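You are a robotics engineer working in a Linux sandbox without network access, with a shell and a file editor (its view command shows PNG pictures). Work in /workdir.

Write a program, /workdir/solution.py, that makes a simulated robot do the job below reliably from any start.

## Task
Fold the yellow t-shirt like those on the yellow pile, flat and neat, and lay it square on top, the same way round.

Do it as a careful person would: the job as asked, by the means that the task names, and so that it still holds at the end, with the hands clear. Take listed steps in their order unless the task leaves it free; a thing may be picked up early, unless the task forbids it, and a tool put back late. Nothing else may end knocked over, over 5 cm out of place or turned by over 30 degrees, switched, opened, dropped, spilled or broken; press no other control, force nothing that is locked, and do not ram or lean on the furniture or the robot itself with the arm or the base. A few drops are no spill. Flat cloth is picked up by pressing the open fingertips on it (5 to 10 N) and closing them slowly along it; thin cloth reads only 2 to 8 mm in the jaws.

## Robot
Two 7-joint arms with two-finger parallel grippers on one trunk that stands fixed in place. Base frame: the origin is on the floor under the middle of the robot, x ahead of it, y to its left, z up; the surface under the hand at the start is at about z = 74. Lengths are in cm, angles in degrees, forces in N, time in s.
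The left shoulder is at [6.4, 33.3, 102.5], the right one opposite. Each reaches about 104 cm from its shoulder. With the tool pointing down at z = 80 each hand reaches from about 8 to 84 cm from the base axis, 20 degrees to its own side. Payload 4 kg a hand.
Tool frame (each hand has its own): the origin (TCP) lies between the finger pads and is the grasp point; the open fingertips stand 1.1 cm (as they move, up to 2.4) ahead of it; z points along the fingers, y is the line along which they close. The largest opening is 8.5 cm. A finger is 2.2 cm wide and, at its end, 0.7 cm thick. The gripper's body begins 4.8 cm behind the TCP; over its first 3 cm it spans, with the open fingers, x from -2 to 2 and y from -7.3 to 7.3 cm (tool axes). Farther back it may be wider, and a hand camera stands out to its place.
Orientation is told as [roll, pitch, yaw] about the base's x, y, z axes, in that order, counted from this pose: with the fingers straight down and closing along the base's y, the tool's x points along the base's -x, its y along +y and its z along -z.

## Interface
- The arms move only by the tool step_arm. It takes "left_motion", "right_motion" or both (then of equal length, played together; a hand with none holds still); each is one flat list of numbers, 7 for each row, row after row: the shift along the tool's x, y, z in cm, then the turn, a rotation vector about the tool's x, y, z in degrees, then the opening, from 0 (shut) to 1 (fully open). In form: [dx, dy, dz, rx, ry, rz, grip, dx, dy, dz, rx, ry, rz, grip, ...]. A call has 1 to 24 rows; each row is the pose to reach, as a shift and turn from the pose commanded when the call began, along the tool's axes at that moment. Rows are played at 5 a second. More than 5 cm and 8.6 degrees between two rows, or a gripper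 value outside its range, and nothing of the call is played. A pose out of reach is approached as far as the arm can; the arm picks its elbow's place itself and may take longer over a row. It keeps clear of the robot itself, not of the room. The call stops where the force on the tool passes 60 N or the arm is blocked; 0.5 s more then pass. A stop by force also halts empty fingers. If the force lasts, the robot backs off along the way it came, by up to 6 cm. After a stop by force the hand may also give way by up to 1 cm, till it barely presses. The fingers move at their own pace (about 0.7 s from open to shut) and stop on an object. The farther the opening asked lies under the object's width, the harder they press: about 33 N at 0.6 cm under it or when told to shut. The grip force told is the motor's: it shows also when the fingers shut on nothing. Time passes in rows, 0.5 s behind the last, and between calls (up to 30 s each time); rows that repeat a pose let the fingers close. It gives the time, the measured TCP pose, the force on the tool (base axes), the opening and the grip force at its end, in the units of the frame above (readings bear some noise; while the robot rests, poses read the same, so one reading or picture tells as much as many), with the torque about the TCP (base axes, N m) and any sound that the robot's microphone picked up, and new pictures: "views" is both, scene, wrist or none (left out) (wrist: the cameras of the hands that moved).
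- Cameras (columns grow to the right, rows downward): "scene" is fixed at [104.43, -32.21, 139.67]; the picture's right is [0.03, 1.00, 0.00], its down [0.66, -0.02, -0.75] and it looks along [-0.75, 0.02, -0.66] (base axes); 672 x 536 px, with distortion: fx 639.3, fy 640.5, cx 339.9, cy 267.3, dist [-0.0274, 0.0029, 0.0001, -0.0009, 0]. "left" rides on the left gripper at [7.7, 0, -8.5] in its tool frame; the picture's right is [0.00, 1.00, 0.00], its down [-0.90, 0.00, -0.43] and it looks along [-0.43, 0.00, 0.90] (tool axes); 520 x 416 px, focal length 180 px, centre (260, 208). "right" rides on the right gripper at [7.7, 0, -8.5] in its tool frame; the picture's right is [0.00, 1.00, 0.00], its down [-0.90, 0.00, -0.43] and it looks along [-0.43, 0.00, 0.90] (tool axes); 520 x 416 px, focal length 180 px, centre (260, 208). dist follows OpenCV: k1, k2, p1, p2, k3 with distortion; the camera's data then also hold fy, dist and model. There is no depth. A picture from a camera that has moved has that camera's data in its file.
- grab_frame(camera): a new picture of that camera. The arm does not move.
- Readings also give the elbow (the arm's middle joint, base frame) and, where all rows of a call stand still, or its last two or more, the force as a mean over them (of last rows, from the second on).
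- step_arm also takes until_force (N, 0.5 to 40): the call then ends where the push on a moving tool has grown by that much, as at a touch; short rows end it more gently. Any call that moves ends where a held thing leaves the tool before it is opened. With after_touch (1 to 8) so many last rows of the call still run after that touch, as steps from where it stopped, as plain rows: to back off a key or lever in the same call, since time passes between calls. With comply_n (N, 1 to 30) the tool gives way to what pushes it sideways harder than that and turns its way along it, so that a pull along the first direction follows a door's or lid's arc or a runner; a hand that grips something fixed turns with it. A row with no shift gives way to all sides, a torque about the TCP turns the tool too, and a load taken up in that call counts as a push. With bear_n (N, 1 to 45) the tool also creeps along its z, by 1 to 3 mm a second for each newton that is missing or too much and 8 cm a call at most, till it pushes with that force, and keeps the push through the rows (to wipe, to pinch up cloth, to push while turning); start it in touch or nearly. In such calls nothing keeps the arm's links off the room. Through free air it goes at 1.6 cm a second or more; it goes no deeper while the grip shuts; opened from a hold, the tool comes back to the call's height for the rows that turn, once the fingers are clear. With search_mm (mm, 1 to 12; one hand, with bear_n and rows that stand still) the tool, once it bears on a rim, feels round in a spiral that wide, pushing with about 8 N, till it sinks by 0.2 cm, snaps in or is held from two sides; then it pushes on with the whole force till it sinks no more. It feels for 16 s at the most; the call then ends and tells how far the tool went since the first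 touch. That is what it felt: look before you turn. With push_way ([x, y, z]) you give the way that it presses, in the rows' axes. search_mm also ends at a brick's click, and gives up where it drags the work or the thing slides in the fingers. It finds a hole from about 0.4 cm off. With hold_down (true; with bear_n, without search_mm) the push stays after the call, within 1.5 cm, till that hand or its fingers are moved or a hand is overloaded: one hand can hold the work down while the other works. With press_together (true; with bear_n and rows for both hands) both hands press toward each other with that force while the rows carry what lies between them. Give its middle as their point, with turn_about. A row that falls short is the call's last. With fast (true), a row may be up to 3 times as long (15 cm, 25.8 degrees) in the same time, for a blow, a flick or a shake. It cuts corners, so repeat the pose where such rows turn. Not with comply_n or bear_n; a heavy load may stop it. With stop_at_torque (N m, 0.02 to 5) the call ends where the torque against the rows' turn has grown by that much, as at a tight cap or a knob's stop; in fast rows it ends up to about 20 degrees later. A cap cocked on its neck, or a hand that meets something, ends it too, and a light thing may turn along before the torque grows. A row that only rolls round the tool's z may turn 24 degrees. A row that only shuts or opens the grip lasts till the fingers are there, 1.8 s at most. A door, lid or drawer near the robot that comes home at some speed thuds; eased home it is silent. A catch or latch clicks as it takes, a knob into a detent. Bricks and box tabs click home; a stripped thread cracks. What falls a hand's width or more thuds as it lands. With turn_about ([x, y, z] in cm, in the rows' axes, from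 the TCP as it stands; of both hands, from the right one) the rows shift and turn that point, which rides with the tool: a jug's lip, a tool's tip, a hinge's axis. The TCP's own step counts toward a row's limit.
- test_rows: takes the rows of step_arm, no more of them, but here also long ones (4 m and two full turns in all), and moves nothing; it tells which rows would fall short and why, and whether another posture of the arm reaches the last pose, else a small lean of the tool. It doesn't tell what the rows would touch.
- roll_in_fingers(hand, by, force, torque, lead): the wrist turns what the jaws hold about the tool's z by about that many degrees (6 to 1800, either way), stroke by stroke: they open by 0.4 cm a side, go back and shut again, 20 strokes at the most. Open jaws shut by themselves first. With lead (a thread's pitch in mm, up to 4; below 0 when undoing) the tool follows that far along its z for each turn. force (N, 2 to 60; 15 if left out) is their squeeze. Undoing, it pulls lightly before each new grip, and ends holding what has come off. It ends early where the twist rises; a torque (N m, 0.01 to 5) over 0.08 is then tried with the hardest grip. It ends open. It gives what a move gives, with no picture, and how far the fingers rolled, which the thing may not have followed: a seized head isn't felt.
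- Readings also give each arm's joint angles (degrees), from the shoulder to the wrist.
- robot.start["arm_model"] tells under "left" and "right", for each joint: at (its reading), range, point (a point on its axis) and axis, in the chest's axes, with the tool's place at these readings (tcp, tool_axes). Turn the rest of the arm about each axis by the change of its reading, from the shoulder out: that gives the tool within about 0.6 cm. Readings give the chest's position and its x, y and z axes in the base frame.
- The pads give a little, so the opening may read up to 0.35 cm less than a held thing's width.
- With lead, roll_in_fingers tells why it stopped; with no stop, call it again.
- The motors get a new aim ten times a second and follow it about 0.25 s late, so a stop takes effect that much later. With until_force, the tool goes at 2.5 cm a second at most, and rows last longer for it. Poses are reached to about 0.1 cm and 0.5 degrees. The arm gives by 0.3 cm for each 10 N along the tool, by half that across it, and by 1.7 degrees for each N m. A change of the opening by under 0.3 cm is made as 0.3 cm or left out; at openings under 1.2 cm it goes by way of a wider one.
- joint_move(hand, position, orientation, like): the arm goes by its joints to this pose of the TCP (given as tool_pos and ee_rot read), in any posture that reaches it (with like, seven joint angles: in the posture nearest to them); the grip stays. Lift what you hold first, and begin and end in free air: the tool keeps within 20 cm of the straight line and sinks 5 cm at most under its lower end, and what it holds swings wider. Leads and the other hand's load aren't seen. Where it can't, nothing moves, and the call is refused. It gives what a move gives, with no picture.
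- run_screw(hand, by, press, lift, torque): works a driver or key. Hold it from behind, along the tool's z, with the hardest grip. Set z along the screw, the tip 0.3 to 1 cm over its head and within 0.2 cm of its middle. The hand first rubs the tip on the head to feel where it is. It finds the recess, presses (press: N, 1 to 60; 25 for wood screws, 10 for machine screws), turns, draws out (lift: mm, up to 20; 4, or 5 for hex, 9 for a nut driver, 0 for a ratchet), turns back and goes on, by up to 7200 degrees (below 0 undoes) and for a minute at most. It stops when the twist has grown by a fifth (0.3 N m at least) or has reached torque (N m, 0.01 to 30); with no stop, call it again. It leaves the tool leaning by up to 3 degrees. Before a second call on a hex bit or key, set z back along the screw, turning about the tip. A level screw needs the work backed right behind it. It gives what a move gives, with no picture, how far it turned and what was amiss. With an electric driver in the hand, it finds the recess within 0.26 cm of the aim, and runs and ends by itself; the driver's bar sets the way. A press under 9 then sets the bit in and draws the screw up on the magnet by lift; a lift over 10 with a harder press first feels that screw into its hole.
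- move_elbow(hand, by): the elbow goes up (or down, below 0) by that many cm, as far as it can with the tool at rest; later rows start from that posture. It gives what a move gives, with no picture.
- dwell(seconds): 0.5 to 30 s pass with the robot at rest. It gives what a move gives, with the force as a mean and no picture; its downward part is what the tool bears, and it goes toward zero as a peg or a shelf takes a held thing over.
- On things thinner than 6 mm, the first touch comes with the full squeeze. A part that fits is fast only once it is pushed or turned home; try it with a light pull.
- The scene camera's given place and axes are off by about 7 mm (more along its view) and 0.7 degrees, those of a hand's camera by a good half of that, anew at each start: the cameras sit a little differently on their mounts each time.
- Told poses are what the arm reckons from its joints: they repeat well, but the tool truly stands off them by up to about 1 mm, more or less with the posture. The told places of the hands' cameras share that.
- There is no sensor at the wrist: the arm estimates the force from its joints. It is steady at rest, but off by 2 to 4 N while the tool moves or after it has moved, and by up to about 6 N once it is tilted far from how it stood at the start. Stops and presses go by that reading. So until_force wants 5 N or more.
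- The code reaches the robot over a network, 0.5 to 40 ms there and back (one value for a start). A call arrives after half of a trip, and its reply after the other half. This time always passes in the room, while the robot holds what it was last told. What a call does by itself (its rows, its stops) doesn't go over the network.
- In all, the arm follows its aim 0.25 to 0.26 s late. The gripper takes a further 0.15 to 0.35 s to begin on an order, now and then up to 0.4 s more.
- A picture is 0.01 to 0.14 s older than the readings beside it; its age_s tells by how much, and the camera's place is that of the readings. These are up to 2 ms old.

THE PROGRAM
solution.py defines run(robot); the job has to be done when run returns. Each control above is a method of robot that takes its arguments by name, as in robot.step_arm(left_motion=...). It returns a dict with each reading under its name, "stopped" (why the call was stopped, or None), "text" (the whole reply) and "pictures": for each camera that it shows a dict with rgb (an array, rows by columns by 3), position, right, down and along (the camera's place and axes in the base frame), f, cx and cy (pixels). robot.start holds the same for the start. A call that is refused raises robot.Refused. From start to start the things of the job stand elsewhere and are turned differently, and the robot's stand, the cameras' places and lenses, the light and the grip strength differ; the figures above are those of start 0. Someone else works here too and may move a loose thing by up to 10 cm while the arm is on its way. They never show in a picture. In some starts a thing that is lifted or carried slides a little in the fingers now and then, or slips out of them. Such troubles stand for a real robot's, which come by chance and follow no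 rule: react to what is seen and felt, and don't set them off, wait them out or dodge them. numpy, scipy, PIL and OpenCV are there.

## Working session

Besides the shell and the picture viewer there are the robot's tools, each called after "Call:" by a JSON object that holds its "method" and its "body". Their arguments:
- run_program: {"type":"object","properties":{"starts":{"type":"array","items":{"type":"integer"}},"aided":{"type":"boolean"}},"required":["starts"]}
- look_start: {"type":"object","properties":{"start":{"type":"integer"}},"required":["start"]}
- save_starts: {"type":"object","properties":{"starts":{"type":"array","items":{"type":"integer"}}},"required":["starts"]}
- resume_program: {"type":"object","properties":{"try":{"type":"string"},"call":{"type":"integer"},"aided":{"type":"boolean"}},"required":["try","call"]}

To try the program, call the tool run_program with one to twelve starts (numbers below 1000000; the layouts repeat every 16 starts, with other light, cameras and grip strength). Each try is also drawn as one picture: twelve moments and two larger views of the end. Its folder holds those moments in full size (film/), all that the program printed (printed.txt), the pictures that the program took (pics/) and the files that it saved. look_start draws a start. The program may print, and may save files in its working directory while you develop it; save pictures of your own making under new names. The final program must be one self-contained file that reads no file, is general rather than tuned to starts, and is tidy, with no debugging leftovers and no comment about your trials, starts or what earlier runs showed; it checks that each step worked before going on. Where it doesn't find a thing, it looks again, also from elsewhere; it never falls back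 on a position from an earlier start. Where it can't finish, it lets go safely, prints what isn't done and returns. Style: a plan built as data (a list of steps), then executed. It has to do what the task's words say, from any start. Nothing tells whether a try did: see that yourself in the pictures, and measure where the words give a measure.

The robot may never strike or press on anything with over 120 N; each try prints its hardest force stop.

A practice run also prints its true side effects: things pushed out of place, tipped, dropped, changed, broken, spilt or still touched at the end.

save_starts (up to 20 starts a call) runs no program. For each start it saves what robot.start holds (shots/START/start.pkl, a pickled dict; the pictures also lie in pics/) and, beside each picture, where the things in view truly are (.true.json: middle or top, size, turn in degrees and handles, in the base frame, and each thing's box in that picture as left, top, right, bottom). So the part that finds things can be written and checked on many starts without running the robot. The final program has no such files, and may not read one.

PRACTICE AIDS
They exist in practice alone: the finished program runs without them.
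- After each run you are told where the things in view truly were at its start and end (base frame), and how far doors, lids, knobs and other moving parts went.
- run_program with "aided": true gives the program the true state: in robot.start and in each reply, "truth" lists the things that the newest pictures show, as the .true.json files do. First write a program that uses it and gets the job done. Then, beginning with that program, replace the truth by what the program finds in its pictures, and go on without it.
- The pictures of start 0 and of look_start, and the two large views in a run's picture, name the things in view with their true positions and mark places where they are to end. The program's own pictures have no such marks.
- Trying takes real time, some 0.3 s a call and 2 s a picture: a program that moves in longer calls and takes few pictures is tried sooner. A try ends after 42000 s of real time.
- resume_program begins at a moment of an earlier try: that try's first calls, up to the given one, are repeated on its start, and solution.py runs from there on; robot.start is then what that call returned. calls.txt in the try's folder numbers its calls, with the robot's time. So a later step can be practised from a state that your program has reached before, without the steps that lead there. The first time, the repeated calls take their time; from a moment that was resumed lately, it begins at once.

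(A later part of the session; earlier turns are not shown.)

```bash
cd /workdir; cat dev/a_head.py dev/b_arm.py
```

```text
from contextlib import suppress
from dataclasses import dataclass

import cv2
import numpy as np
from scipy.ndimage import map_coordinates
from scipy.optimize import least_squares
from scipy.spatial.transform import Rotation, Slerp
LOG = open('log.txt', 'w')  #dev
def log(*a): print(*a, file=LOG, flush=True)  #dev
def r1(x): return np.round(np.asarray(x, float), 1).tolist()  #dev

HANDS = ("left", "right")
TABLE_Z = 74.0
UP = np.array([0.0, 0.0, 1.0])


# ---------------------------------------------------------------- plane geometry

def unit(v):
    return v / (np.linalg.norm(v, axis=-1, keepdims=True) + 1e-9)


def way(degrees):
    """Unit vector(s) in the table's plane."""
    return np.stack([np.cos(np.radians(degrees)), np.sin(np.radians(degrees))], -1)


def angle(v):
    return np.degrees(np.arctan2(v[..., 1], v[..., 0]))


def wrap(degrees):
    return (degrees + 180) % 360 - 180


def left_of(v):
    return np.stack([-v[..., 1], v[..., 0]], -1)


def above(xy, height):
    """Point(s) at a height over the table."""
    xy = np.asarray(xy, float)
    return np.concatenate([xy, np.broadcast_to(TABLE_Z + height, xy.shape[:-1])[..., None]], -1)


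def over(x):
    return np.maximum(x, 0)


def apart(a, b):
    return np.linalg.norm(a - b, axis=-1)


class Frame:
    """A garment's own axes on the table: y runs toward the collar, x to the right of that."""

    def __init__(self, origin, up):
        self.origin, self.up, self.right = origin, up, -left_of(up)

    def at(self, x, y):
        return self.origin + np.multiply.outer(x, self.right) + np.multiply.outer(y, self.up)

    def own(self, xy):
        return (xy - self.origin) @ self.right, (xy - self.origin) @ self.up


class Setback(Exception):
    """A step did not work out; the text says how."""



# ---------------------------------------------------------------- the arms

SHOULDER = {"left": np.array([6.2, 33.1, 102.5]), "right": np.array([6.2, -33.1, 102.5])}
UPPER_ARM, FOREARM, HAND = 42.1, 31.4, 33.3     # the hand: from the wrist to the fingertips
TIP = 2.3                                       # nearly shut fingertips stand this far ahead of the TCP
FULL_OPEN = 8.5
CAMERA = np.array([7.7, 0.0, -8.5 - TIP])       # from the fingertips, in the tool's axes
BULK = np.array([[0, 0, -2, 1.8], [0, 3.5, -7, 2.5], [0, -3.5, -7, 2.5], [0, 0, -13, 5], [0, 0, -22, 5],
                 [0, 0, -33, 6], [7.5, 2, -12, 2.5], [7.5, -2, -12, 2.5], [-3.5, 0, -12, 3]])  # balls
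RADII = np.r_[BULK[:, 3], [5.5] * 7]


def tool(heading, lean=0.0, roll=0.0):
    """Tool axes: the camera faces along the heading, the fingers lean that way and roll to the left."""
    heading, lean, roll = (a[..., None] for a in np.broadcast_arrays(*map(np.radians, (heading, lean, roll))))
    ahead = np.concatenate([np.cos(heading), np.sin(heading), 0 * heading], -1)
    up = np.cos(roll) * UP + np.sin(roll) * np.cross(ahead, UP)
    sine, cosine = np.sin(lean), np.cos(lean)
    return np.stack([cosine * ahead + sine * up, np.cross(ahead, up), sine * ahead - cosine * up], -1)


def heading_of(axes):
    return angle(axes[:2, 1]) + 90


def between(first, second, share):
    return Slerp([0, 1], Rotation.from_matrix([first, second]))(share).as_matrix()


def sag(axes):
    """How far the lowest corner of nearly shut fingers lies under the middle of their tips."""
    return 1.1 * abs(axes[2, 0]) + 2.0 * abs(axes[2, 1])


def heel(axes):
    """From where a leaning finger meets the cloth to the middle of its tip."""
    return axes[:, 0] * (0.8, 0.8, 1.1) * np.clip(axes[2, 0] / 0.3, -1, 1)


def other(hand):
    return HANDS[hand == "left"]


def bearing(hand, point):
    return angle(np.asarray(point)[..., :2] - SHOULDER[hand][:2])


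def arm_joints(hand, tip, fingers):
    """Wrist and (raised) elbow for fingertips at `tip` that point along `fingers`."""
    wrist = tip - HAND * fingers
    line = wrist - SHOULDER[hand]
    far = np.linalg.norm(line, axis=-1, keepdims=True)
    out = line / far
    run = np.clip((far ** 2 + UPPER_ARM ** 2 - FOREARM ** 2) / (2 * far), -UPPER_ARM, UPPER_ARM)
    rise = np.sqrt(UPPER_ARM ** 2 - run ** 2)
    return wrist, SHOULDER[hand] + run * out + rise * unit(UP - out * out[..., 2:])


def wrist_bend(hand, tip, fingers):
    wrist, elbow = arm_joints(hand, tip, fingers)
    return np.degrees(np.arccos(np.clip((unit(wrist - elbow) * fingers).sum(-1), -1, 1)))


def strain(hand, tip, fingers):
    """Above zero where the arm cannot take this pose."""
    far = apart(tip - HAND * fingers, SHOULDER[hand])
    return np.max([far - 71.8, 26.5 - far, (wrist_bend(hand, tip, fingers) - 111) / 3], 0)


def within_reach(hand, tip):
    """The point, drawn in level toward the shoulder if the stretched arm does not come so far."""
    out = tip - SHOULDER[hand]
    share = min(1, np.sqrt(over(104 ** 2 - out[2] ** 2)) / np.linalg.norm(out[:2]))
    return SHOULDER[hand] + out * (share, share, 1)


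def eased(hand, tip, axes):
    """The axes, tilted no more than the arm needs to hold the fingertips there."""
    if strain(hand, tip, axes[:, 2]) <= 0:
        return axes
    tilts = np.arange(-90, 100, 0.5)
    turns = Rotation.from_rotvec(np.outer(tilts, np.r_[way(bearing(hand, tip) - 90), 0]), degrees=True)
    best = np.argmin(1000 * over(strain(hand, tip, turns.apply(axes[:, 2]))) + np.abs(tilts))
    return turns[best].as_matrix() @ axes


def lean_table():
    leans = np.array(sorted(range(-20, 92, 2), key=abs))
    out, height = np.meshgrid(np.arange(0.5, 120), np.arange(0, 72, 2), indexing="ij")
    tip = above(np.stack([out, 0 * out], -1) + SHOULDER["left"][:2], height)[:, :, None]
    fine = strain("left", tip, tool(0, leans)[..., 2]) <= -0.5
    return np.where(fine.any(-1), leans[fine.argmax(-1)], 180)


LEANS = lean_table()


def lean_needed(hand, xy, height):
    """Least lean with which the hand reaches these places; 180 where it cannot."""
    return LEANS[np.minimum(apart(xy, SHOULDER[hand][:2]), 119).astype(int), int(min(height, 70) / 2)]


def effort(hand, xy, height=0):
    """A cost for working at these places, which rises steeply toward the end of the reach."""
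    lean = np.abs(lean_needed(hand, xy, height))
    if height > 8:
        return over(lean - 60) / 10 + 100 * (lean > 84)
    return (lean / 40) ** 2 + over(lean - 42) / 2 + 100 * (lean > 54)


def body(hand, tip, axes):
    """The centres of the balls (see RADII) that fill gripper and arm."""
    wrist, elbow = arm_joints(hand, tip, axes[..., 2])
    links = [wrist + share * (elbow - wrist) for share in (1 / 3, 2 / 3, 1)]
    links += [elbow + share * (SHOULDER[hand] - elbow) for share in (0.25, 0.5, 0.75, 1)]
    gripper = tip[..., None, :] + np.einsum("...ij,bj->...bi", axes, BULK[:, :3])
    return np.concatenate([gripper, np.stack(links, -2)], -2)


def room_between(left, right):
    """The gap between two bodies."""
    square = (left ** 2).sum(-1)[..., None] + (right ** 2).sum(-1)[..., None, :] - 2 * left @ np.swapaxes(right, -1, -2)
    return (np.sqrt(over(square)) - RADII - RADII[:, None]).min((-1, -2))


def crowding(left_xy, right_xy, height=0):
    """A cost for the arms being in each other's way with their fingertips at these places."""
    bodies = [body(hand, above(xy, height), tool(bearing(hand, xy), np.minimum(lean_needed(hand, xy, height), 90)))
              for hand, xy in zip(HANDS, (left_xy, right_xy))]
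    return (over(10 - room_between(*bodies)) / 5) ** 2


# How a hand may stand on a point: the cost of a degree off the heading, the most lean, the most roll.
PINCHING, LAYING, LOOSE, ALOFT = (1 / 25, 55, 0), (1 / 20, 55, 30), (1 / 90, 55, 0), (1 / 60, 86, 75)


def postures(hand, tip, headings, manner):
    """The best few ways (costs, axes) to stand on a point, near one of these headings."""
    twisting, most_lean, most_roll = manner
    own = bearing(hand, tip)
    heads = wrap(np.r_[np.arange(-120, 121, 10), np.array(headings) - own])
    head, lean, roll = (a.ravel() for a in np.meshgrid(
        own + heads[np.abs(heads) < 130], np.arange(-24, most_lean, 2), np.arange(-most_roll, most_roll + 1, 15)))
    axes = tool(head, lean, roll)
    fingers = axes[..., 2]
    tilt = np.degrees(np.arccos(-fingers[:, 2]))
    stretch = np.maximum(strain(hand, tip, fingers), strain(hand, tip + 3 * UP, fingers))
    cost = (twisting * np.min([np.abs(wrap(head - h)) for h in headings], 0) + np.abs(head - own) / 300
            + over(np.abs(head - own) - 90) / 10 + tilt / 40 + over(tilt - most_lean + 15) / 6 + np.abs(roll) / (most_roll + 10)
            + 20 * over(stretch + 0.4) + over(28 - wrist_bend(hand, tip, fingers)) / 8)
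    order = np.argsort(cost)
    kinds = np.unique((head // 20 * 10000 + lean // 10 * 100 + roll // 15)[order], return_index=True)[1]
    best = order[np.sort(kinds)[:80 if most_roll else 30]]
    return cost[best], axes[best]


def view_pose(hand, xy, height):
    """A pose whose camera, at this height, has the place in the middle of what the fingers leave free."""
    head = bearing(hand, xy)
    for lean in range(10, 70, 2):
        axes = tool(head, lean)
        tip = above(xy - way(head) * height * np.tan(np.radians(lean - 6)), height) - axes @ CAMERA
        if strain(hand, tip, axes[:, 2]) <= -2:
            break
    return tip, axes, FULL_OPEN


class Arms:
    """Moves the fingertips of one or both hands along straight legs."""

    def __init__(self, robot):
        self.robot = robot
        self.state = dict(robot.start)
        self.opening = {hand: min(self.width(hand), FULL_OPEN) for hand in HANDS}
        self.opening = {hand: w if w > 2 else 0.0 for hand, w in self.opening.items()}  #dev
        self.calls, self.truths = 0, {}  #dev
        self.note(robot.start)  #dev

    def note(self, reply):  #dev
        for t in reply.get('truth', []):  #dev
            if t['name'] == 'yellow t-shirt': self.truths['shirt'] = t  #dev
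            if t['name'].startswith('folded'): self.truths[round((t['centre'][2] - 75) / 2.1)] = t  #dev
  #dev
    def call(self, control, **arguments):
        try:
            reply = getattr(self.robot, control)(**arguments)
        except self.robot.Refused as refusal:
            raise Setback(f"the robot refused a move ({refusal})") from None
        self.state.update(reply)
        self.calls += 1; self.note(reply)  #dev
        return reply

    def axes(self, hand):
        turn = Rotation.from_euler("xyz", self.state[hand + "_ee_rot"], degrees=True)
        return turn.as_matrix() @ np.diag([-1.0, 1, -1])

    def tip(self, hand):
        return np.array(self.state[hand + "_tool_pos"], float) + TIP * self.axes(hand)[:, 2]

    def body(self, hand):
        return body(hand, self.tip(hand), self.axes(hand))

    def width(self, hand):
        return self.state[hand + "_width"]

    def push(self, hand):
        return self.state[hand + "_force"][2]

    def picture(self, camera):
        return self.call("grab_frame", camera=camera)["pictures"][camera]

    def stances(self, tips, headings, manner, near=None):
        """Tool axes for each of these hands on its point, with room between the arms, and like those in `near`."""
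        options = {hand: postures(hand, tip, headings[hand], manner) for hand, tip in tips.items()}
        bodies = [body(hand, tips[hand], options[hand][1]) if hand in tips else self.body(hand)[None] for hand in HANDS]
        costs = [options[hand][0] if hand in tips else np.zeros(1) for hand in HANDS]
        if near:
            costs = [cost + Rotation.from_matrix(near[hand].T @ options[hand][1]).magnitude() ** 2 for hand, cost in zip(HANDS, costs)]
        gap = room_between(bodies[0][:, None], bodies[1][None])
        cost = costs[0][:, None] + costs[1] + over(9 - gap) / 2 + 2 * over(4 - gap)
        best = dict(zip(HANDS, np.unravel_index(np.argmin(cost), cost.shape)))
        return {hand: options[hand][1][best[hand]] for hand in tips}

    def rows(self, legs, fast=False):
        """Cuts legs into rows. A leg maps a hand to (fingertips, axes, opening), None keeping a part;
        it may also name its least number of "rows" and its longest "step"."""
        hands = [hand for hand in HANDS if any(hand in leg for leg in legs)]
        now = {hand: (self.tip(hand), self.axes(hand), self.opening[hand]) for hand in hands}
        rows = {hand: [] for hand in hands}
        shares = np.linspace(0, 1, 21)
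        for leg in legs:
            need, moves = np.full(20, leg.get("rows", 1) / 20.01), {}
            for hand in hands:
                start = now[hand]
                goal = [old if new is None else new for new, old in zip((*leg.get(hand, ()), None, None, None), start)]
                goal[0] = within_reach(hand, goal[0])
                turns = Rotation.from_matrix([start[1]] + [
                    eased(hand, start[0] + s * (goal[0] - start[0]), axes)
                    for s, axes in zip(shares[1:], between(start[1], goal[1], shares[1:]))])
                step = apart(goal[0], start[0]) / 20 / leg.get("step", 13.5 if fast else 4.5)
                swing = np.degrees((turns[1:] * turns[:-1].inv()).magnitude()) / (24 if fast else 8)
                need = np.maximum(need, np.maximum(step, swing))
                moves[hand] = start, goal, Slerp(shares, turns)
                now[hand] = goal[0], turns[-1].as_matrix(), goal[2]
            total = np.r_[0, np.cumsum(need)]
            for s in np.interp(np.linspace(0, total[-1], int(np.ceil(total[-1])) + 1)[1:], total, shares):
                for hand, (start, goal, turns) in moves.items():
                    rows[hand].append((start[0] + s * (goal[0] - start[0]), turns(s).as_matrix(),
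                                       start[2] + s * (goal[2] - start[2])))
        return rows

    def clearance(self, rows):
        """The least gap between the arms along these rows."""
        return room_between(*(body(hand, *(np.array([row[i] for row in rows[hand]]) for i in (0, 1)))
                              if hand in rows else self.body(hand) for hand in HANDS)).min()

    def play(self, rows, **options):
        """Plays rows; tells whether a touch that was asked for ended them."""
        if self.clearance(rows) < 3.5: log('   TIGHT', self.calls + 1, round(self.clearance(rows), 1))  #dev
        for first in range(0, len(next(iter(rows.values()))), 24):
            goals = {}
            for hand, path in rows.items():
                here, axes, flat = np.array(self.state[hand + "_tool_pos"]), self.axes(hand), []
                for goals[hand], turned, self.opening[hand] in path[first:first + 24]:
                    flat += [*(axes.T @ (goals[hand] - TIP * turned[:, 2] - here)),
                             *Rotation.from_matrix(axes.T @ turned).as_rotvec(degrees=True),
                             np.clip(self.opening[hand] / FULL_OPEN, 0, 1)]
                options[hand + "_motion"] = [float(x) for x in flat]
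            stopped = self.call("step_arm", **options)["stopped"]
            if stopped and "until_force" in options:
                return True
            if stopped:
                raise Setback(stopped)
            if any(apart(goal, self.tip(hand)) > 2.5 for hand, goal in goals.items()):
                log('   SHORT', self.state['text'][:300])  #dev
                raise Setback("an arm fell short")
        return False

    def go(self, *legs, **options):
        return self.play(self.rows(legs, options.get("fast")), **options)

    def travel(self, goals, *first):
        """Takes empty hands quickly through free air, one after the other where they would meet."""
        orders = [[goals]] + [[{hand: goals[hand]} for hand in order] for order in (HANDS, HANDS[::-1]) if len(goals) > 1]
        options = []
        for order in orders:
            options.append(self.rows([*first, *order], True))
            if self.clearance(options[-1]) > 5:
                break
        self.play(max(options, key=lambda rows: min(self.clearance(rows), 5)), fast=True)

    def unwinding(self, hand, goal):
        """A pose on the way to the goal that unwinds the wrist's last joint."""
        model = self.robot.start["arm_model"][hand]
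        sense = np.sign(np.dot(model["axis"][6], model["tool_axes"][2]))
        roll = -0.6 * sense * self.state[hand + "_joint angles"][6]
        return (self.tip(hand) + goal[0]) / 2, self.axes(hand) @ Rotation.from_euler("z", roll, degrees=True).as_matrix()

    def right_wrists(self, hands):
        """Turns back a wrist that has flipped over; the hands must be in free air."""
        for hand in hands:
            joints = self.state[hand + "_joint angles"]
            if abs(joints[4]) > 125 or joints[5] < -10:
                log('   FLIPPED', hand, joints)  #dev
                self.call("joint_move", hand=hand, position=self.state[hand + "_tool_pos"],
                          orientation=self.state[hand + "_ee_rot"], like=[*joints[:4], 0, 70, 0])

    def show(self, tag):  #dev
        st = self.state  #dev
        log(f"[{self.calls}] {tag} t={st['clock']}", *[f"\n    {h[0]}: {r1(self.tip(h))} head {wrap(heading_of(self.axes(h))):.0f} lean {np.degrees(np.arcsin(self.axes(h)[2,0])):.0f} roll {np.degrees(np.arcsin(self.axes(h)[2,1])):.0f} F{st[h+'_force']} w{st[h+'_width']} q{[round(q) for q in st[h+'_joint angles']]}" for h in HANDS])  #dev
  #dev
    def tell(self, frame=None):  #dev
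        t = self.truths.get('shirt')  #dev
        if not t: return  #dev
        own = lambda P: [r1([*frame.own(np.array(p[:2])), p[2] - 74]) for p in P] if frame else P  #dev
        log('   truth', 'own', own(t['own_corners']), 'neck', own([t['neck']]), 'corners', own(t['corners']), {k: t[k] for k in t if k not in ('own_corners', 'neck', 'corners', 'name', 'box')})  #dev
```

```bash
cd /workdir; cat dev/c_see.py
```

```text
# ---------------------------------------------------------------- pictures

def project(shot, points):
    """Pixels of points in a picture; far outside it for those that cannot be in it."""
    d = np.asarray(points, float) - np.array(shot["position"])
    depth = d @ shot["along"]
    depth = np.where(depth > 1, depth, np.nan)
    x, y = d @ shot["right"] / depth, d @ shot["down"] / depth
    if "dist" in shot:
        k1, k2, p1, p2, k3 = shot["dist"]
        r = x * x + y * y
        k = np.where(r < 1, 1 + k1 * r + k2 * r ** 2 + k3 * r ** 3, np.nan)
        x, y = x * k + 2 * p1 * x * y + p2 * (r + 2 * x * x), y * k + p1 * (r + 2 * y * y) + 2 * p2 * x * y
    pixels = np.stack([shot["f"] * x + shot["cx"], shot.get("fy", shot["f"]) * y + shot["cy"]], -1)
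    return np.nan_to_num(pixels, nan=-99.0).clip(-9999, 9999).astype(np.float32)


def sample(shot, points, image):
    pixels = project(shot, points)
    return cv2.remap(image, pixels[..., 0], pixels[..., 1], cv2.INTER_LINEAR)


def sample_mask(shot, points, mask):
    return sample(shot, points, mask.astype(np.uint8) * 255) > 127


def channels(shot):
    return cv2.GaussianBlur(shot["rgb"].astype(np.float32), (0, 0), 0.7).transpose(2, 0, 1)


def is_table(shot):
    r, g, b = channels(shot)
    tint = (g - r) / (g + 1)
    green = (g > 1.01 * b) & (b > 0.88 * r)
    sure = green & (tint > 0.08) & (g > 60)
    if not sure.any():
        return sure
    return green & (tint > 0.45 * np.median(tint[sure])) & (g > 0.55 * np.median(g[sure]))


def is_dyed(shot):
    """Pixels of the shirts' strong yellow or of the print's brown."""
    r, g, b = channels(shot)
    return opened((r > 0.97 * g) & (r - b > 0.45 * r) & (r > 30), 1)


def is_print(shot):
    r, g, b = channels(shot)
    dyed, redness = is_dyed(shot), (r - g) / (np.abs(r - b) + 1)
    return opened(dyed & (redness > np.percentile(redness[dyed], 30) + 0.13), 1) if dyed.any() else dyed


def is_cloth(shot):
    """Dyed pixels with their blurred rim and the pale spot inside the print."""
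    r, g, b = channels(shot)
    dyed = is_dyed(shot)
    return dyed | grown(dyed, 1) & (r - b > 0.3 * r) | grown(is_print(shot), 12) & (r > g) & (r - b > 0.1 * r) & (r > 110)


def disc(radius):
    return cv2.getStructuringElement(cv2.MORPH_ELLIPSE, (2 * radius + 1, 2 * radius + 1))


def opened(mask, radius):
    return cv2.morphologyEx(mask.astype(np.uint8), cv2.MORPH_OPEN, disc(radius)) > 0


def grown(mask, radius):
    return cv2.dilate(mask.astype(np.uint8), disc(radius)) > 0


def outline(mask):
    """Cells (row, column) round the largest patch of a mask."""
    return max(cv2.findContours(mask.astype(np.uint8), cv2.RETR_EXTERNAL, cv2.CHAIN_APPROX_NONE)[0],
               key=cv2.contourArea)[:, 0, ::-1]


def filled(cells, shape):
    return cv2.fillPoly(np.zeros(shape, np.uint8), [np.ascontiguousarray(cells[:, ::-1], np.int32)], 1) > 0


def largest(mask):
    """The largest patch, with its holes filled."""
    return filled(outline(mask), mask.shape) if mask.any() else mask


def hull(mask):
    return filled(cv2.convexHull(np.argwhere(mask).astype(np.int32))[:, 0], mask.shape)


class Grid:
    """Square cells on the table's plane, from the corner `low` to the corner `high`."""

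    def __init__(self, low, high, cell):
        self.low, self.cell = np.array(low, float), cell
        self.xy = np.stack(np.meshgrid(*(np.arange(a, b, cell) for a, b in zip(low, high)), indexing="ij"), -1)

    def read(self, values, xy):
        cells = np.moveaxis((xy - self.low) / self.cell, -1, 0)
        return map_coordinates(values, cells.reshape(2, -1), float, 1, "nearest").reshape(cells.shape[1:])

    def depth(self, mask):
        """Distance to the mask's edge: positive inside it, negative outside."""
        inside, outside = (cv2.distanceTransform(m.astype(np.uint8), cv2.DIST_L2, 5) for m in (mask, ~mask))
        return (inside - outside + 0.5 - mask) * self.cell


ROOM = Grid((0, -150), (160, 110), 0.5)


def table_seen(shots):
    return opened(np.any([sample_mask(s, above(ROOM.xy, 0), is_table(s)) for s in shots], 0), 2)


def front_edge(top):
    """The table's near edge: the direction into the table, and its distance from the base."""
    rim = ROOM.xy[tuple(outline(top).T)]
    best = (0,)
    for into in way(np.arange(-80, 80, 0.5)):
        far = rim @ into
        near = np.percentile(far, 3) + 0.5
        best = max(best, ((np.abs(far - near) < 0.8).sum(), into, near), key=lambda b: b[0])
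    return best[1:]


# ---------------------------------------------------------------- garments seen from above

BODY, LENGTH, NECK = 16.0, 44.2, 5.3            # the shirt: half its width, its length, half its collar
PRINT, EARS = 26.3, 31.1                        # from the hem to the print's middle and to its top
CREASE = 0.045                                  # shading that marks a wrinkle
PATTERN = Grid((-40, -18), (40, 62), 0.5)
HALF_SHIRT = np.array([(BODY, 0), (BODY, 27), (20.5, 26), (24.5, 33.5), (13, 40), (NECK, LENGTH), (2.5, LENGTH - 1.2)])
SILHOUETTE = PATTERN.depth(filled((np.r_[HALF_SHIRT, HALF_SHIRT[::-1] * (-1, 1)] - PATTERN.low) / PATTERN.cell, PATTERN.xy.shape[:2]))


def both_sides(*strokes):
    """Points along strokes (start, end, count) and along their mirror images, as x and y."""
    half = np.concatenate([np.linspace(*stroke) for stroke in strokes])
    return np.concatenate([half, half * (-1, 1)]).T


def flat_shape():
    """The outline of the spread shirt, without its sleeves."""
    return both_sides(((1, 0), (13, 0), 3), ((BODY, 3), (BODY, 13), 3), ((BODY, 17), (BODY, 23), 4),
                      ((13, 40), (NECK, LENGTH - 0.4), 4), ((3, LENGTH - 1.2), (1, LENGTH - 1.4), 2))


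def folded_shape(width, length):
    """The outline of the shirt with its sides folded in, from the collar down to this length."""
    return both_sides(((1, 0), (width / 2 - 2, 0), 4), ((width / 2, 2), (width / 2, length - 4), 8),
                      ((7.5, length - 1.7), (NECK - 0.5, length - 0.2), 3), ((3, length - 0.9), (1, length - 1.1), 2))


class View:
    """The cloth round a place as a picture shows it, mapped onto the level at which it lies."""

    def __init__(self, shot, centre, height, radius, allowed):
        self.grid = Grid(centre - radius, centre + radius, 0.25)
        level = above(self.grid.xy, height)
        allowed, self.brown = allowed(level), sample_mask(shot, level, is_print(shot))
        yellow = largest(opened(sample_mask(shot, level, is_dyed(shot)) & ~self.brown & allowed, 1))
        if self.area(yellow) < 15:
            raise Setback("no cloth is in view")
        self.mask = largest(opened(sample_mask(shot, level, is_cloth(shot)) & allowed & grown(hull(yellow), 3), 1))
        self.print = largest(opened(self.brown & self.mask, 2))
        self.print = hull(self.print) if self.print.any() else self.print
        self.light = np.log(sample(shot, level, channels(shot)[1]) + 5)
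        self.depth = cv2.GaussianBlur(self.grid.depth(self.mask), (0, 0), 1.2)
        self.points, self.rim = self.grid.xy[self.mask], self.grid.xy[tuple(outline(self.mask).T)]
        self.centre = self.points.mean(0)
        self.face_up = self.area(self.print) > 15
        self.emblem = self.grid.xy[self.print].mean(0) if self.face_up else self.centre
        self.image = sample(shot, level, shot['rgb'])  #dev

    def area(self, mask):
        return mask.sum() * self.grid.cell ** 2

    def fit(self, shape, frame, size=(), most=np.inf):
        """The frame and size with which a shape lies on the cloth's edge, and how far the cloth passes its points."""
        def misfit(values):
            return np.minimum(self.grid.read(self.depth, Frame(values[:2], way(values[2])).at(*shape(*values[3:]))), most)

        found = least_squares(misfit, [*frame.origin, angle(frame.up), *size], loss="soft_l1", f_scale=0.5, max_nfev=40)
        return Frame(found.x[:2], way(found.x[2])), found.x[3:], found.fun

    def fit_spread(self, expected):
        """Frame and misfits of a shirt that lies more or less open, turned any way; its collar is expected that way."""
        window, best = Grid((-34, -34), (35, 35), 1).xy, (-np.inf,)
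        for up in way(np.arange(0, 360, 7.5)):
            x, y = Frame(-up * LENGTH / 2, up).own(window)
            weights = (np.clip(PATTERN.read(SILHOUETTE, np.stack([x, y], -1)), -4, 2) / 2,
                       3 * np.clip(7 - np.hypot(x, y - PRINT), 0, 4) / 4, 12 * np.clip(4 - np.hypot(x, y - PRINT + 3), 0, 3) / 3)
            score = sum(cv2.filter2D(mask[::4, ::4].astype(np.float32), -1, weight, borderType=cv2.BORDER_CONSTANT)
                        for mask, weight in zip((self.mask, self.print, self.print & ~self.brown), weights)) + 15 * up @ expected
            middle = self.grid.xy[::4, ::4].reshape(-1, 2)[score.argmax()]
            best = max(best, (score.max(), Frame(middle - up * LENGTH / 2, up)), key=lambda b: b[0])
        frame, _, misfit = self.fit(flat_shape, best[1], most=3)
        return frame, misfit

    def fit_folded(self):
        """Frame, size and a measure of misfit of a folded shirt that shows its print."""
        if not self.face_up:
            raise Setback("no folded shirt shows its print")
        fits = []
        for up in way(np.arange(0, 360, 45)):
            frame, size, misfit = self.fit(folded_shape, Frame(self.emblem - 5 * up, up), (0.6 * 2 * BODY, LENGTH / 2))
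            fits.append((frame, size, np.abs(misfit).mean() + apart(frame.at(0, 5), self.emblem) / 5))
        return min(fits, key=lambda fit: fit[2])

    def wrinkles(self, frame, width, low, high):
        """The share of a patch of plain cloth that is shaded by wrinkles."""
        x, y = frame.own(self.grid.xy)
        plain = ((self.depth > 1.2) & ~grown(self.print, 5)).astype(np.float32)
        fine, broad = (cv2.GaussianBlur(self.light * plain, (0, 0), s) / (cv2.GaussianBlur(plain, (0, 0), s) + 1e-6)
                       for s in (2, 8))
        patch = (plain > 0) & (np.abs(x) < width / 2) & (y > low) & (y < high)
        return (np.abs(fine - broad) > CREASE)[patch].mean() if patch.any() else 1.0

    def grip(self, scores):
        """The point of the rim that scores best, and the direction from there into the cloth."""
        point = self.rim[np.argmax(scores)]
        return point, unit(self.points[apart(self.points, point) < 4].mean(0) - point)

    def sharpness(self):
        """For each point of the rim, how little cloth lies round it."""
        share = cv2.filter2D(self.mask.astype(np.float32), -1, disc(12) / disc(12).sum())
        return 1 - self.grid.read(share, self.rim)

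    def extent(self, xy, direction):
        """How far the cloth reaches from a point along a direction."""
        across, along = Frame(xy, direction).own(self.rim)
        near = np.abs(across) < max(0.5, np.abs(across).min() + 0.2)
        return along[near].max()

    def draw(self, name, frame, shape=None, marks=()):  #dev
        im = self.image[..., ::-1].copy(); px = lambda p: tuple(int(v) for v in ((p - self.grid.low) * 4)[::-1])  #dev
        for p in self.rim[::3]: im[px(p)[::-1]] = (255, 0, 0)  #dev
        if shape is not None:  #dev
            for p in frame.at(*shape): cv2.circle(im, px(p), 1, (0, 0, 255), -1)  #dev
        for p in marks: cv2.circle(im, px(p), 3, (255, 0, 255), 1)  #dev
        X, Y = np.meshgrid(np.arange(-32, 32, 0.2), np.arange(54, -10, -0.2))  #dev
        c = ((frame.at(X, Y) - self.grid.low) * 4).astype(np.float32)  #dev
        cv2.imwrite(name + '.png', cv2.remap(im, c[..., 1], c[..., 0], cv2.INTER_LINEAR))  #dev
```

```bash
cd /workdir; cat dev/key.py; sed -n 1,350p dev/d_job.py
```

```text
KEY={(49.0, -57.0): 0, (44.0, -53.0): 1, (42.0, -56.0): 2, (43.0, -57.0): 3, (49.0, -59.0): 4, (32.0, -48.0): 5, (42.0, -46.0): 6, (44.0, -62.0): 7, (45.0, -11.0): 8, (38.0, -57.0): 9, (48.0, -25.0): 10, (48.0, -58.0): 11, (40.0, -52.0): 12, (39.0, -49.0): 13, (44.0, -50.0): 14, (46.0, -43.0): 15}  #dev
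V = {}  #dev
def variants(robot):  #dev
    p = np.array(robot.start['right_tool_pos'][:2]); k = KEY[min(KEY, key=lambda q: np.linalg.norm(p - q))]  #dev
    i = [0, 1, 2, 3, 5, 6, 8, 9, 10, 13, 14, 15, 4, 7, 11, 12].index(k)  #dev
    V.update([dict(half=21.9, outer=0.3, inner=2.8, step=0.45), dict(half=22.2, outer=0, inner=3.2, step=0), dict(half=22.3, outer=-0.9, inner=2.5, step=0.3),
              dict(half=22.1, outer=0.4, inner=3.3, step=0.7), dict(half=22.2, outer=0, inner=4.2, step=0)][i % 5])  #dev
    V.update(hsweep=[0.3, 1.5][i % 2], rest=[1.6, 2.0][i // 6 % 2], lsweep=[0.3, 1.5][i // 2 % 2], rsweep=[3.0, 1.0][i // 3 % 2])  #dev
    log('start', k, V)  #dev


# ---------------------------------------------------------------- the table and what stands on it

CORNERS = np.array([(-1, -1), (1, -1), (1, 1), (-1, 1)])
HELD = 0.08                                     # the least opening that means cloth in the jaws
ROUNDING = np.array([0.45, 0.6])                # rounded edges make a pile look this much smaller on each side
PARKED = 2.0                                    # how near to its goal the pile is pushed


class Bench(Arms):
    """Looks at the table, and keeps track of its free room and of the pile."""

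    def __init__(self, robot):
        super().__init__(robot)
        self.shots = [robot.start["pictures"][hand] for hand in HANDS]
        self.into = self.edge = self.inside = self.room = None
        self.pile = self.home = self.half = self.top = None
        self.overlap = np.zeros(2)              # how far a shirt laid on the pile shifts the middle of its outline
        self.misses = 0

    def aside(self):
        """A shift of the viewpoint that changes with every fruitless look."""
        return way(137 * self.misses) * min(6 * self.misses, 14)

    def rest_pose(self, hand):
        heading = angle(self.into) + (20 if hand == "left" else -15)
        return above(SHOULDER[hand][:2] + 46 * way(heading), 32), tool(heading, 12), FULL_OPEN

    def withdraw(self, goals):
        """Takes empty hands up and away to these poses."""
        rise = {hand: (self.tip(hand) + 7 * UP,) for hand in goals if self.tip(hand)[2] < TABLE_Z + 15}
        self.travel(goals, *[rise] * bool(rise))
        self.right_wrists(goals)

    def look(self, place, height, hand="right"):
        """A hand's picture from over a place; the other hand, if it is empty, keeps out of it."""
        goals, idle = {hand: view_pose(hand, place, height)}, other(hand)
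        if self.opening[idle] > 0 and apart(self.tip(idle), self.rest_pose(idle)[0]) > 3:
            goals[idle] = self.rest_pose(idle)
        self.withdraw(goals)
        return self.picture(hand)

    def map_table(self):
        green = table_seen(self.shots)
        cloth = np.any([sample_mask(shot, above(ROOM.xy, 0), is_cloth(shot)) for shot in self.shots], 0)
        self.inside = np.minimum(ROOM.depth(hull(largest(green))), ROOM.xy @ self.into - self.edge)
        self.room = ROOM.depth(~opened((self.inside > 1.5) & ~green & ~grown(cloth, 4), 3))
        cv2.imwrite('map.png', np.dstack([np.clip(self.room * 20, 0, 255), np.clip(self.inside * 20, 0, 255), cloth * 255]).astype(np.uint8))  #dev

    def survey(self):
        seen = table_seen(self.shots[:2])
        if seen.sum() * ROOM.cell ** 2 < 300:
            self.go({hand: view_pose(hand, SHOULDER[hand][:2] + (50, 0) + self.aside(), 55) for hand in HANDS})
            self.shots[:2] = [self.picture(hand) for hand in HANDS]
            raise Setback("the table is not in view")
        self.into, near = front_edge(largest(seen))
        self.edge = near + 1.2                  # the table's green front face makes its edge look nearer
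        goals = {}
        for hand, x, y, height in (("left", -18, 25, 46), ("right", -20, 29, 54)):
            foot = SHOULDER[hand][:2] + self.into * (self.edge - SHOULDER[hand][:2] @ self.into)
            goals[hand] = view_pose(hand, Frame(foot, self.into).at(x, y) + self.aside(), height)
        self.go({hand: self.unwinding(hand, goals[hand]) for hand in HANDS}, goals, fast=True)
        self.shots += [self.picture(hand) for hand in HANDS]
        self.map_table()

    def pile_gap(self, xy, pile=None):
        """Distance from the pile, whose shirts do not lie quite flush."""
        x, y = (pile or self.pile).own(xy)
        return np.maximum(np.abs(x) - self.half[0] - 0.5, np.abs(y - 0.6) - self.half[1] - 0.6)

    def free(self, xy):
        return np.minimum(ROOM.read(self.room, xy), self.pile_gap(xy))

    def shirt_view(self, shot, place, radius=42, height=0.4):
        """The cloth on the table, without the pile."""
        eye = np.array(shot["position"])

        def allowed(level):
            sights = [eye + (level - eye) * (TABLE_Z + z - eye[2]) / (level[..., 2:] - eye[2])
                      for z in np.linspace(0, self.top, 4)]
            return (ROOM.read(self.inside, level[..., :2]) > -2) & (self.pile_gap(np.array(sights)[..., :2]) > 0.5).all(0)

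        return View(shot, place, height, radius, allowed)

    def pile_view(self, shot, place, height):
        return View(shot, place, height, 22, lambda level: apart(level[..., :2], place) < 21)

    def find_pile(self):
        """Knows the pile by its print and outline, and feels how high it is."""
        fits, level = [], 5
        for shot in self.shots[-2:]:
            brown = sample_mask(shot, above(ROOM.xy, level), is_print(shot)) & (self.inside > 0)
            count, patches = cv2.connectedComponents(opened(brown, 2).astype(np.uint8))
            for patch in range(1, count):
                with suppress(Setback):
                    fits.append(self.pile_view(shot, ROOM.xy[patches == patch].mean(0), level).fit_folded())
        frame, size, misfit = min(fits, key=lambda fit: fit[2], default=(None, None, np.inf))
        log('   pile candidates', [(r1(f[0].origin), r1(f[1]), round(f[2], 2)) for f in fits])  #dev
        if misfit > 2.5:
            self.misses += 1
            raise Setback("no pile is in view")
        middle = frame.at(0, size[1] / 2)
        self.travel({"right": (above(middle, 17), tool(bearing("right", middle)), 3), "left": self.rest_pose("left")})
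        self.go({"right": (above(middle, 11),)})
        touched = self.go({"right": (above(middle, 1),), "step": 0.5}, until_force=6)
        self.top = self.tip("right")[2] - TABLE_Z
        self.go({"right": (self.tip("right") + 5 * UP,)})
        if not touched or self.top > 10:
            raise Setback("the pile's top was not felt")
        self.half = None
        self.measure_pile(Frame(middle, frame.up))
        self.home = self.pile

    def measure_pile(self, expected):
        """Finds the pile's middle and axes near the expected ones; the first time, also its size."""
        for attempt in range(3):
            place = expected.origin + 5 * attempt * way(120 * attempt)
            shot = self.look(place, self.top + 34 + 5 * attempt)
            with suppress(Setback):
                view = self.pile_view(shot, place, self.top - 1)
                if self.half is None:
                    frame, size, misfit = view.fit_folded()
                else:
                    size = 2 * (self.half - ROUNDING)
                    frame, _, misfit = view.fit(lambda: folded_shape(*size), Frame(expected.at(0, -self.half[1]), expected.up), most=4)
                    misfit = np.median(np.abs(misfit))
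                view.draw(f'v{self.calls:03d}_pile', frame, folded_shape(*size))  #dev
                if misfit < 1.5:
                    self.half = size / 2 + ROUNDING
                    self.pile = Frame(frame.at(*((0, size[1] / 2 + 0.45) - self.overlap)), frame.up)
                    log(f'[{self.calls}] t={self.state["clock"]} pile', r1(self.pile.origin), round(angle(frame.up), 1), 'expected', r1(expected.origin), 'size', r1(size), 'misfit', round(misfit, 2), 'top', round(self.top, 2), 'truth', [(t['centre'], wrap(t['yaw'] + 90)) for k, t in self.truths.items() if k != 'shirt'])  #dev
                    return shot
        raise Setback("the pile is not where it was expected")

    def pushing_side(self, centre, stroke):
        """The normal of the face that a stroke pushes on, and the point beside it where the fingers go down."""
        axis = int(abs(stroke @ self.pile.up) > abs(stroke @ self.pile.right))
        ahead = (self.pile.right, self.pile.up)[axis]
        ahead = ahead * np.sign(stroke @ ahead)
        return ahead, centre - ahead * (self.half[axis] + 3.3)

    def first_stroke(self, goal, room):
        """A push along one of the pile's axes, aslant only as far as friction allows, in the roomier order."""
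        x, y = self.pile.own(goal)

        def cost(centre, end):
            if apart(centre, end) < PARKED:
                return 0
            start = self.pushing_side(centre, end - centre)[1]
            corners = Frame(end, self.pile.up).at(*(CORNERS * self.half).T)
            return (5 + over(11 - ROOM.read(room, start)) ** 2 / 8 + over(27 - apart(start, SHOULDER["right"][:2])) ** 2 / 8
                    + (over(2 - ROOM.read(room, corners)) ** 2 + over(-4 - ROOM.read(self.inside, corners)) ** 2).sum())

        stops = [self.pile.at(np.clip(x, -abs(y) / 5, abs(y) / 5), y), self.pile.at(x, np.clip(y, -abs(x) / 5, abs(x) / 5))]
        least = min(3, max(apart(stop, self.pile.origin) for stop in stops))
        stops = [stop for stop in stops if apart(stop, self.pile.origin) >= least]
        return min(stops, key=lambda stop: cost(self.pile.origin, stop) + cost(stop, goal)) - self.pile.origin

    @staticmethod
    def pushing_pose(place, ahead, backward):
        """Both fingertips stand at the lowest shirt; close to the shoulder the hand rolls aside, and one pushes."""
        choices = tool(angle(ahead), 10, np.array(sorted(range(-40, 41, 5), key=abs)))
        axes = choices[np.argmin(over(strain("right", above(place, 1.3), choices[..., 2]) + 0.3))]
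        if backward or abs(axes[2, 1]) < 0.2:
            return above(place, 1.3), tool(angle(-ahead)) if backward else axes, 4.5
        return above(place + 1.6 * np.sign(axes[2, 1]) * axes[:2, 1], 0.5 + sag(axes)), axes, 2.5

    def push_pile(self, stroke):
        """Slides the pile with the fingertips on its lowest shirt."""
        ahead, start = self.pushing_side(self.pile.origin, stroke)
        backward = abs(wrap(angle(ahead) - bearing("right", start))) > 125
        for extra in (0, 2.5):
            tip, axes, opening = self.pushing_pose(start - extra * ahead, ahead, backward)
            log('   push', r1(self.pile.own(self.pile.origin + stroke)), 'from', r1(start), 'roll', round(np.degrees(np.arcsin(axes[2, 1]))), 'lean', round(np.degrees(np.arcsin(axes[2, 0]))))  #dev
            self.withdraw({"right": (above(tip[:2], self.top + 13), axes, opening)})
            self.go({"right": (above(tip[:2], self.top + 3), axes)})
            self.go({"right": (tip, axes), "step": 0.5}, until_force=8)
            raised = self.tip("right")[2] - tip[2]
            if raised < 0.7:
                break
        else:
            raise Setback("there is no room for the fingers beside the pile")
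        poses = [self.pushing_pose(start + 2.5 * ahead + share * stroke, ahead, backward) for share in (0, 0.3, 0.6, 1)]
        blocked = self.go(*[{"right": (tip + raised * UP, *rest), "step": 0.5} for tip, *rest in poses], until_force=20)
        self.show(f'pushed, blocked {blocked}'); self.picture('scene')  #dev
        reached = self.tip("right")
        with suppress(Setback):                 # losing touch with the pile may end this move early
            self.go({"right": (reached + np.r_[-2 * ahead, 1],), "rows": 2})
        self.measure_pile(Frame(self.pile.origin + stroke + (reached - poses[-1][0])[:2], self.pile.up))
        if blocked:
            raise Setback("the pile does not slide")

    def move_pile(self, goal, shirt=None, near=PARKED):
        """Slides the pile to a place, keeping clear of the shirt in a view."""
        room = self.room if shirt is None else np.minimum(self.room, 4 - shirt.grid.read(shirt.depth, ROOM.xy))
        for _ in range(6):
            if apart(self.pile.origin, goal) < near:
                return
            self.push_pile(self.first_stroke(goal, room))
        raise Setback("the pile does not go where it is pushed")

    def return_pile(self):
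        self.move_pile(self.home.origin, near=3)
        if abs(wrap(angle(self.pile.up) - angle(self.home.up))) > 25:
            print("The pile stands turned against how it stood.")


# ---------------------------------------------------------------- handling cloth

@dataclass
class Grip:
    """A place to pinch, and the direction from the cloth's edge inward."""
    place: np.ndarray
    inward: np.ndarray
    headings: tuple = ()                        # where the hand may face; if given, only the outer finger gathers
    opening: float = 3.2
    step: float = 0.0                           # the outer finger stands this much lower than the inner one
    least: float = 0.17                         # the opening that means a good hold


def facing(direction):
    """The headings of a hand whose jaws close across this direction."""
    return angle(direction), angle(-direction)


def ramp(drop, drag):
    """The way (distance from its end, height) along which cloth that hangs down by `drop` is laid and dragged."""
    return [(drop + drag, drop + 3), (drop - 3, drop - 4)]


class Hands(Bench):
    """Pinches, lays and lets go of cloth."""

    def holding(self):
        return [hand for hand in HANDS if self.opening[hand] == 0 and self.width(hand) >= HELD]

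    def check_hold(self, hands):
        if not set(hands) <= set(self.holding()):
            raise Setback("the cloth has slipped from the fingers")

    def press_and_shut(self, low, shifts, clear, press):
        self.go({hand: (low[hand] + clear * UP,) for hand in low})
        before = {hand: self.push(hand) for hand in low}
        self.go({"step": 0.5, **{hand: (low[hand] - 0.9 * UP,) for hand in low}}, until_force=6)

        def deeper(hand, least):
            return self.tip(hand) - UP * np.clip((press - self.push(hand) + before[hand]) / 18, least, 0.5)

        touch = {h: (round(float(self.tip(h)[2] - low[h][2]), 2), self.push(h)) for h in low}  #dev
        self.go({hand: (deeper(hand, 0.15) - 0.2 * abs(self.axes(hand)[2, 0]) * UP,) for hand in low})
        mid = {h: self.push(h) for h in low}  #dev
        deep = {hand: deeper(hand, 0) for hand in low}
        self.go({hand: (deep[hand],) for hand in low},
                {"rows": 3, **{hand: (deep[hand] + shifts[hand], None, 1.5) for hand in low}},
                {hand: (None, None, 0) for hand in low}, {hand: (deep[hand] + shifts[hand] + 2.5 * UP,) for hand in low})
        for h in low: log(f'   pinch {h} at {r1(low[h])} head {wrap(heading_of(self.axes(h))):.0f} lean {np.degrees(np.arcsin(self.axes(h)[2,0])):.0f} shift {np.linalg.norm(shifts[h]):.1f} touch {touch[h]} F {before[h]} {mid[h]} width {self.width(h)} t={self.state["clock"]}')  #dev

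    def pinch(self, grips, rest=0.35, clear=1.0):
        """Pinches cloth that lies `rest` high and lifts it a little."""
        axes = self.stances({hand: above(grip.place, rest) for hand, grip in grips.items()},
                            {hand: grip.headings or [bearing(hand, grip.place)] for hand, grip in grips.items()}, PINCHING)
        shifts = {}
        for hand, grip in grips.items():
            along = axes[hand][:2, 1] @ grip.inward * bool(grip.headings)
            shifts[hand] = axes[hand][:, 1] * along * grip.opening / 2
            axes[hand] = axes[hand] @ Rotation.from_euler("x", -along * grip.step / (grip.opening + 0.7)).as_matrix()
        for attempt in range(3):
            low = {hand: above(grip.place + 0.7 * attempt * grip.inward, rest - grip.step / 2) + heel(axes[hand])
                   for hand, grip in grips.items()}
            if attempt == 0:
                self.travel({hand: (low[hand] + (clear + 1 + sag(axes[hand])) * UP - 6 * axes[hand][:, 2], axes[hand], grip.opening)
                             for hand, grip in grips.items()})
            else:
                self.go({hand: (low[hand] + clear * UP,) for hand in low},
                        {hand: (None, None, grip.opening) for hand, grip in grips.items()})
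            self.press_and_shut(low, shifts, clear, 8 + attempt)
            grips = {hand: grip for hand, grip in grips.items() if self.width(hand) < (grip.least if attempt < 2 else HELD)}
            if not grips:
                return
        raise Setback("the fingers found no hold")

    def tauten(self, more):
        """Draws the hands apart, by `more` at most, until the cloth between them pulls; gives the span to keep."""
        left, right = (self.tip(hand)[:2] for hand in HANDS)
        self.go({hand: (above(self.tip(hand)[:2], 11),) for hand in HANDS})
        out = unit(right - left) * np.clip(49 - apart(left, right), 1, more) / 2
        taut = self.go({"step": 0.35, "left": (above(left - out, 11),), "right": (above(right + out, 11),)}, until_force=6)
        log(f'   tauten {apart(left, right):.1f} -> {apart(self.tip("left"), self.tip("right")):.1f} taut {taut} F {self.state["left_force"]} {self.state["right_force"]} w {self.width("left")} {self.width("right")}')  #dev
        self.check_hold(HANDS)
        return apart(self.tip("left"), self.tip("right")) - 0.7 * taut

    def lay(self, ends, trail, path, rest, manner, support=0.0, pace=3.5):
        """Hangs what both hands hold at the start of a path (see ramp) and lays it down along that,
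        so that it trails from the hands, which come to `ends`, in the direction `trail`."""
        left, right = (self.tip(hand) for hand in HANDS)
        line = ends["right"] - ends["left"]
        turn = wrap(angle(line) - angle(right - left))
        low = self.stances({hand: above(ends[hand], support + rest) for hand in HANDS},
                           {hand: [heading_of(self.axes(hand)) + turn] for hand in HANDS}, manner)
        descent, high = [], low
        for back, height in [(0, rest), (3, rest + 2)] + path[::-1]:
            tips = {hand: above(ends[hand] + trail * back, support + height + sag(low[hand]) * (height < 8)) for hand in HANDS}
            if height > 8:
                high = self.stances(tips, {hand: [heading_of(low[hand])] for hand in HANDS}, ALOFT, high)
            descent.insert(0, {"step": pace if back else pace / 2, **{hand: (tips[hand], high[hand]) for hand in HANDS}})
        start, goal, ascent = (left + right) / 2, (tips["left"] + tips["right"]) / 2, []
        for rise, share, step in ((0.45, 0.2, 4.5), (0.95, 0.55, 4.5), (1, 1, pace + 1)):
            centre = start + (goal - start) * (share, share, rise)
            span = np.interp(rise, (0, 1), (apart(left[:2], right[:2]), np.linalg.norm(line)))
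            half = np.r_[way(angle(line) - turn * (1 - share)) * span / 2, 0]
            ascent.append({"step": step, **{hand: (centre + sign * half, between(self.axes(hand), high[hand], share))
                                            for hand, sign in zip(HANDS, (-1, 1))}})
        if support:  #dev
            self.go(*ascent, {"rows": round(11 / pace)}); self.picture('scene'); self.picture('left'); self.picture('right'); self.show('hanging')  #dev
            self.go(descent[1]); self.picture('scene'); self.picture('left'); self.picture('right'); self.show('zig')  #dev
            self.go(*descent[2:]); self.show(f'laid, turn {turn:.0f}')  #dev
            return self.check_hold(HANDS)  #dev
        self.go(*ascent, {"rows": round(11 / pace)}, *descent[1:])
        self.show(f'laid, turn {turn:.0f}')  #dev
        self.check_hold(HANDS)

    def let_go(self, strokes, opening=3.2):
        """Opens, the finger on the cloth's side staying where it is, smooths the pinched edge by a stroke, and rises."""
        jaws = {hand: self.axes(hand)[:, 1] * (1, 1, 0) for hand in strokes}
        wide = {hand: self.tip(hand) + jaws[hand] * (jaws[hand][:2] @ unit(strokes[hand])) * opening / 2 for hand in strokes}
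        ends = {hand: wide[hand] + np.r_[strokes[hand], 0.1] for hand in strokes}
        self.go({hand: (None, None, 1.4) for hand in strokes}, {"rows": 2, **{hand: (wide[hand], None, opening) for hand in strokes}},
                {"step": 1.5, **{hand: (ends[hand],) for hand in strokes}},
                {hand: (ends[hand] + 4 * UP - 3 * self.axes(hand)[:, 2],) for hand in strokes})


# ---------------------------------------------------------------- the job

HALF = 22.0                                     # from the hem to the cross fold
WIDTH = 17.8                                    # of the folded shirt
LINE = 1.3 - WIDTH / 2                          # the halved shirt is carried along this line
ZIGZAG = [(-2, 35), (WIDTH - 1.2, WIDTH - 1.5), (8.5, 10.5)]

# Where the hands work on the shirt, in its axes: the left hand, the right hand, their height.
FLAT_STATIONS = [((-8.5, 36), (-2, -3), 0), ((-12, 34), (-13, 6), 0), ((-14, 3), (14, 3), 0), ((-14, 52), (14, 52), 44),
                 ((-13, 39), (13, 39), 0), ((-13, -9), (13, -9), 42), ((-14.5, HALF), (14.5, HALF), 0)]
DIAGONAL_STATIONS = [((23, 0), (-23, 0), 0), ((23, 34), (-23, 34), 30)]
CORNER_STATION = {"left": ((23, 0), (12, 27), 0), "right": ((-12, 27), (-23, 0), 0)}
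HALVED_STATIONS = [((-14.5, HALF), (14.5, HALF), 0), ((-14.5, 48), (14.5, 48), 25),
                   ((LINE, HALF + 2), (LINE, 41), 0), ((LINE, HALF + 2), (LINE, 41), 20)]
PILE_STATIONS = [((LINE, -9.5), (LINE, 7), 7.5), ((WIDTH / 2, -9.5), (WIDTH / 2, 7), 23)]

# Points of the shirt's right half, and the free room that the cloth or a hand needs there.
FLAT_ROOM = [(0, 0, 3), (BODY, 0, 3), (BODY, 15, 3), (22.5, 33, 1.5), (12, 42, 3), (0, LENGTH, 3), (4, 15, 3), (7, 29, 3),
```

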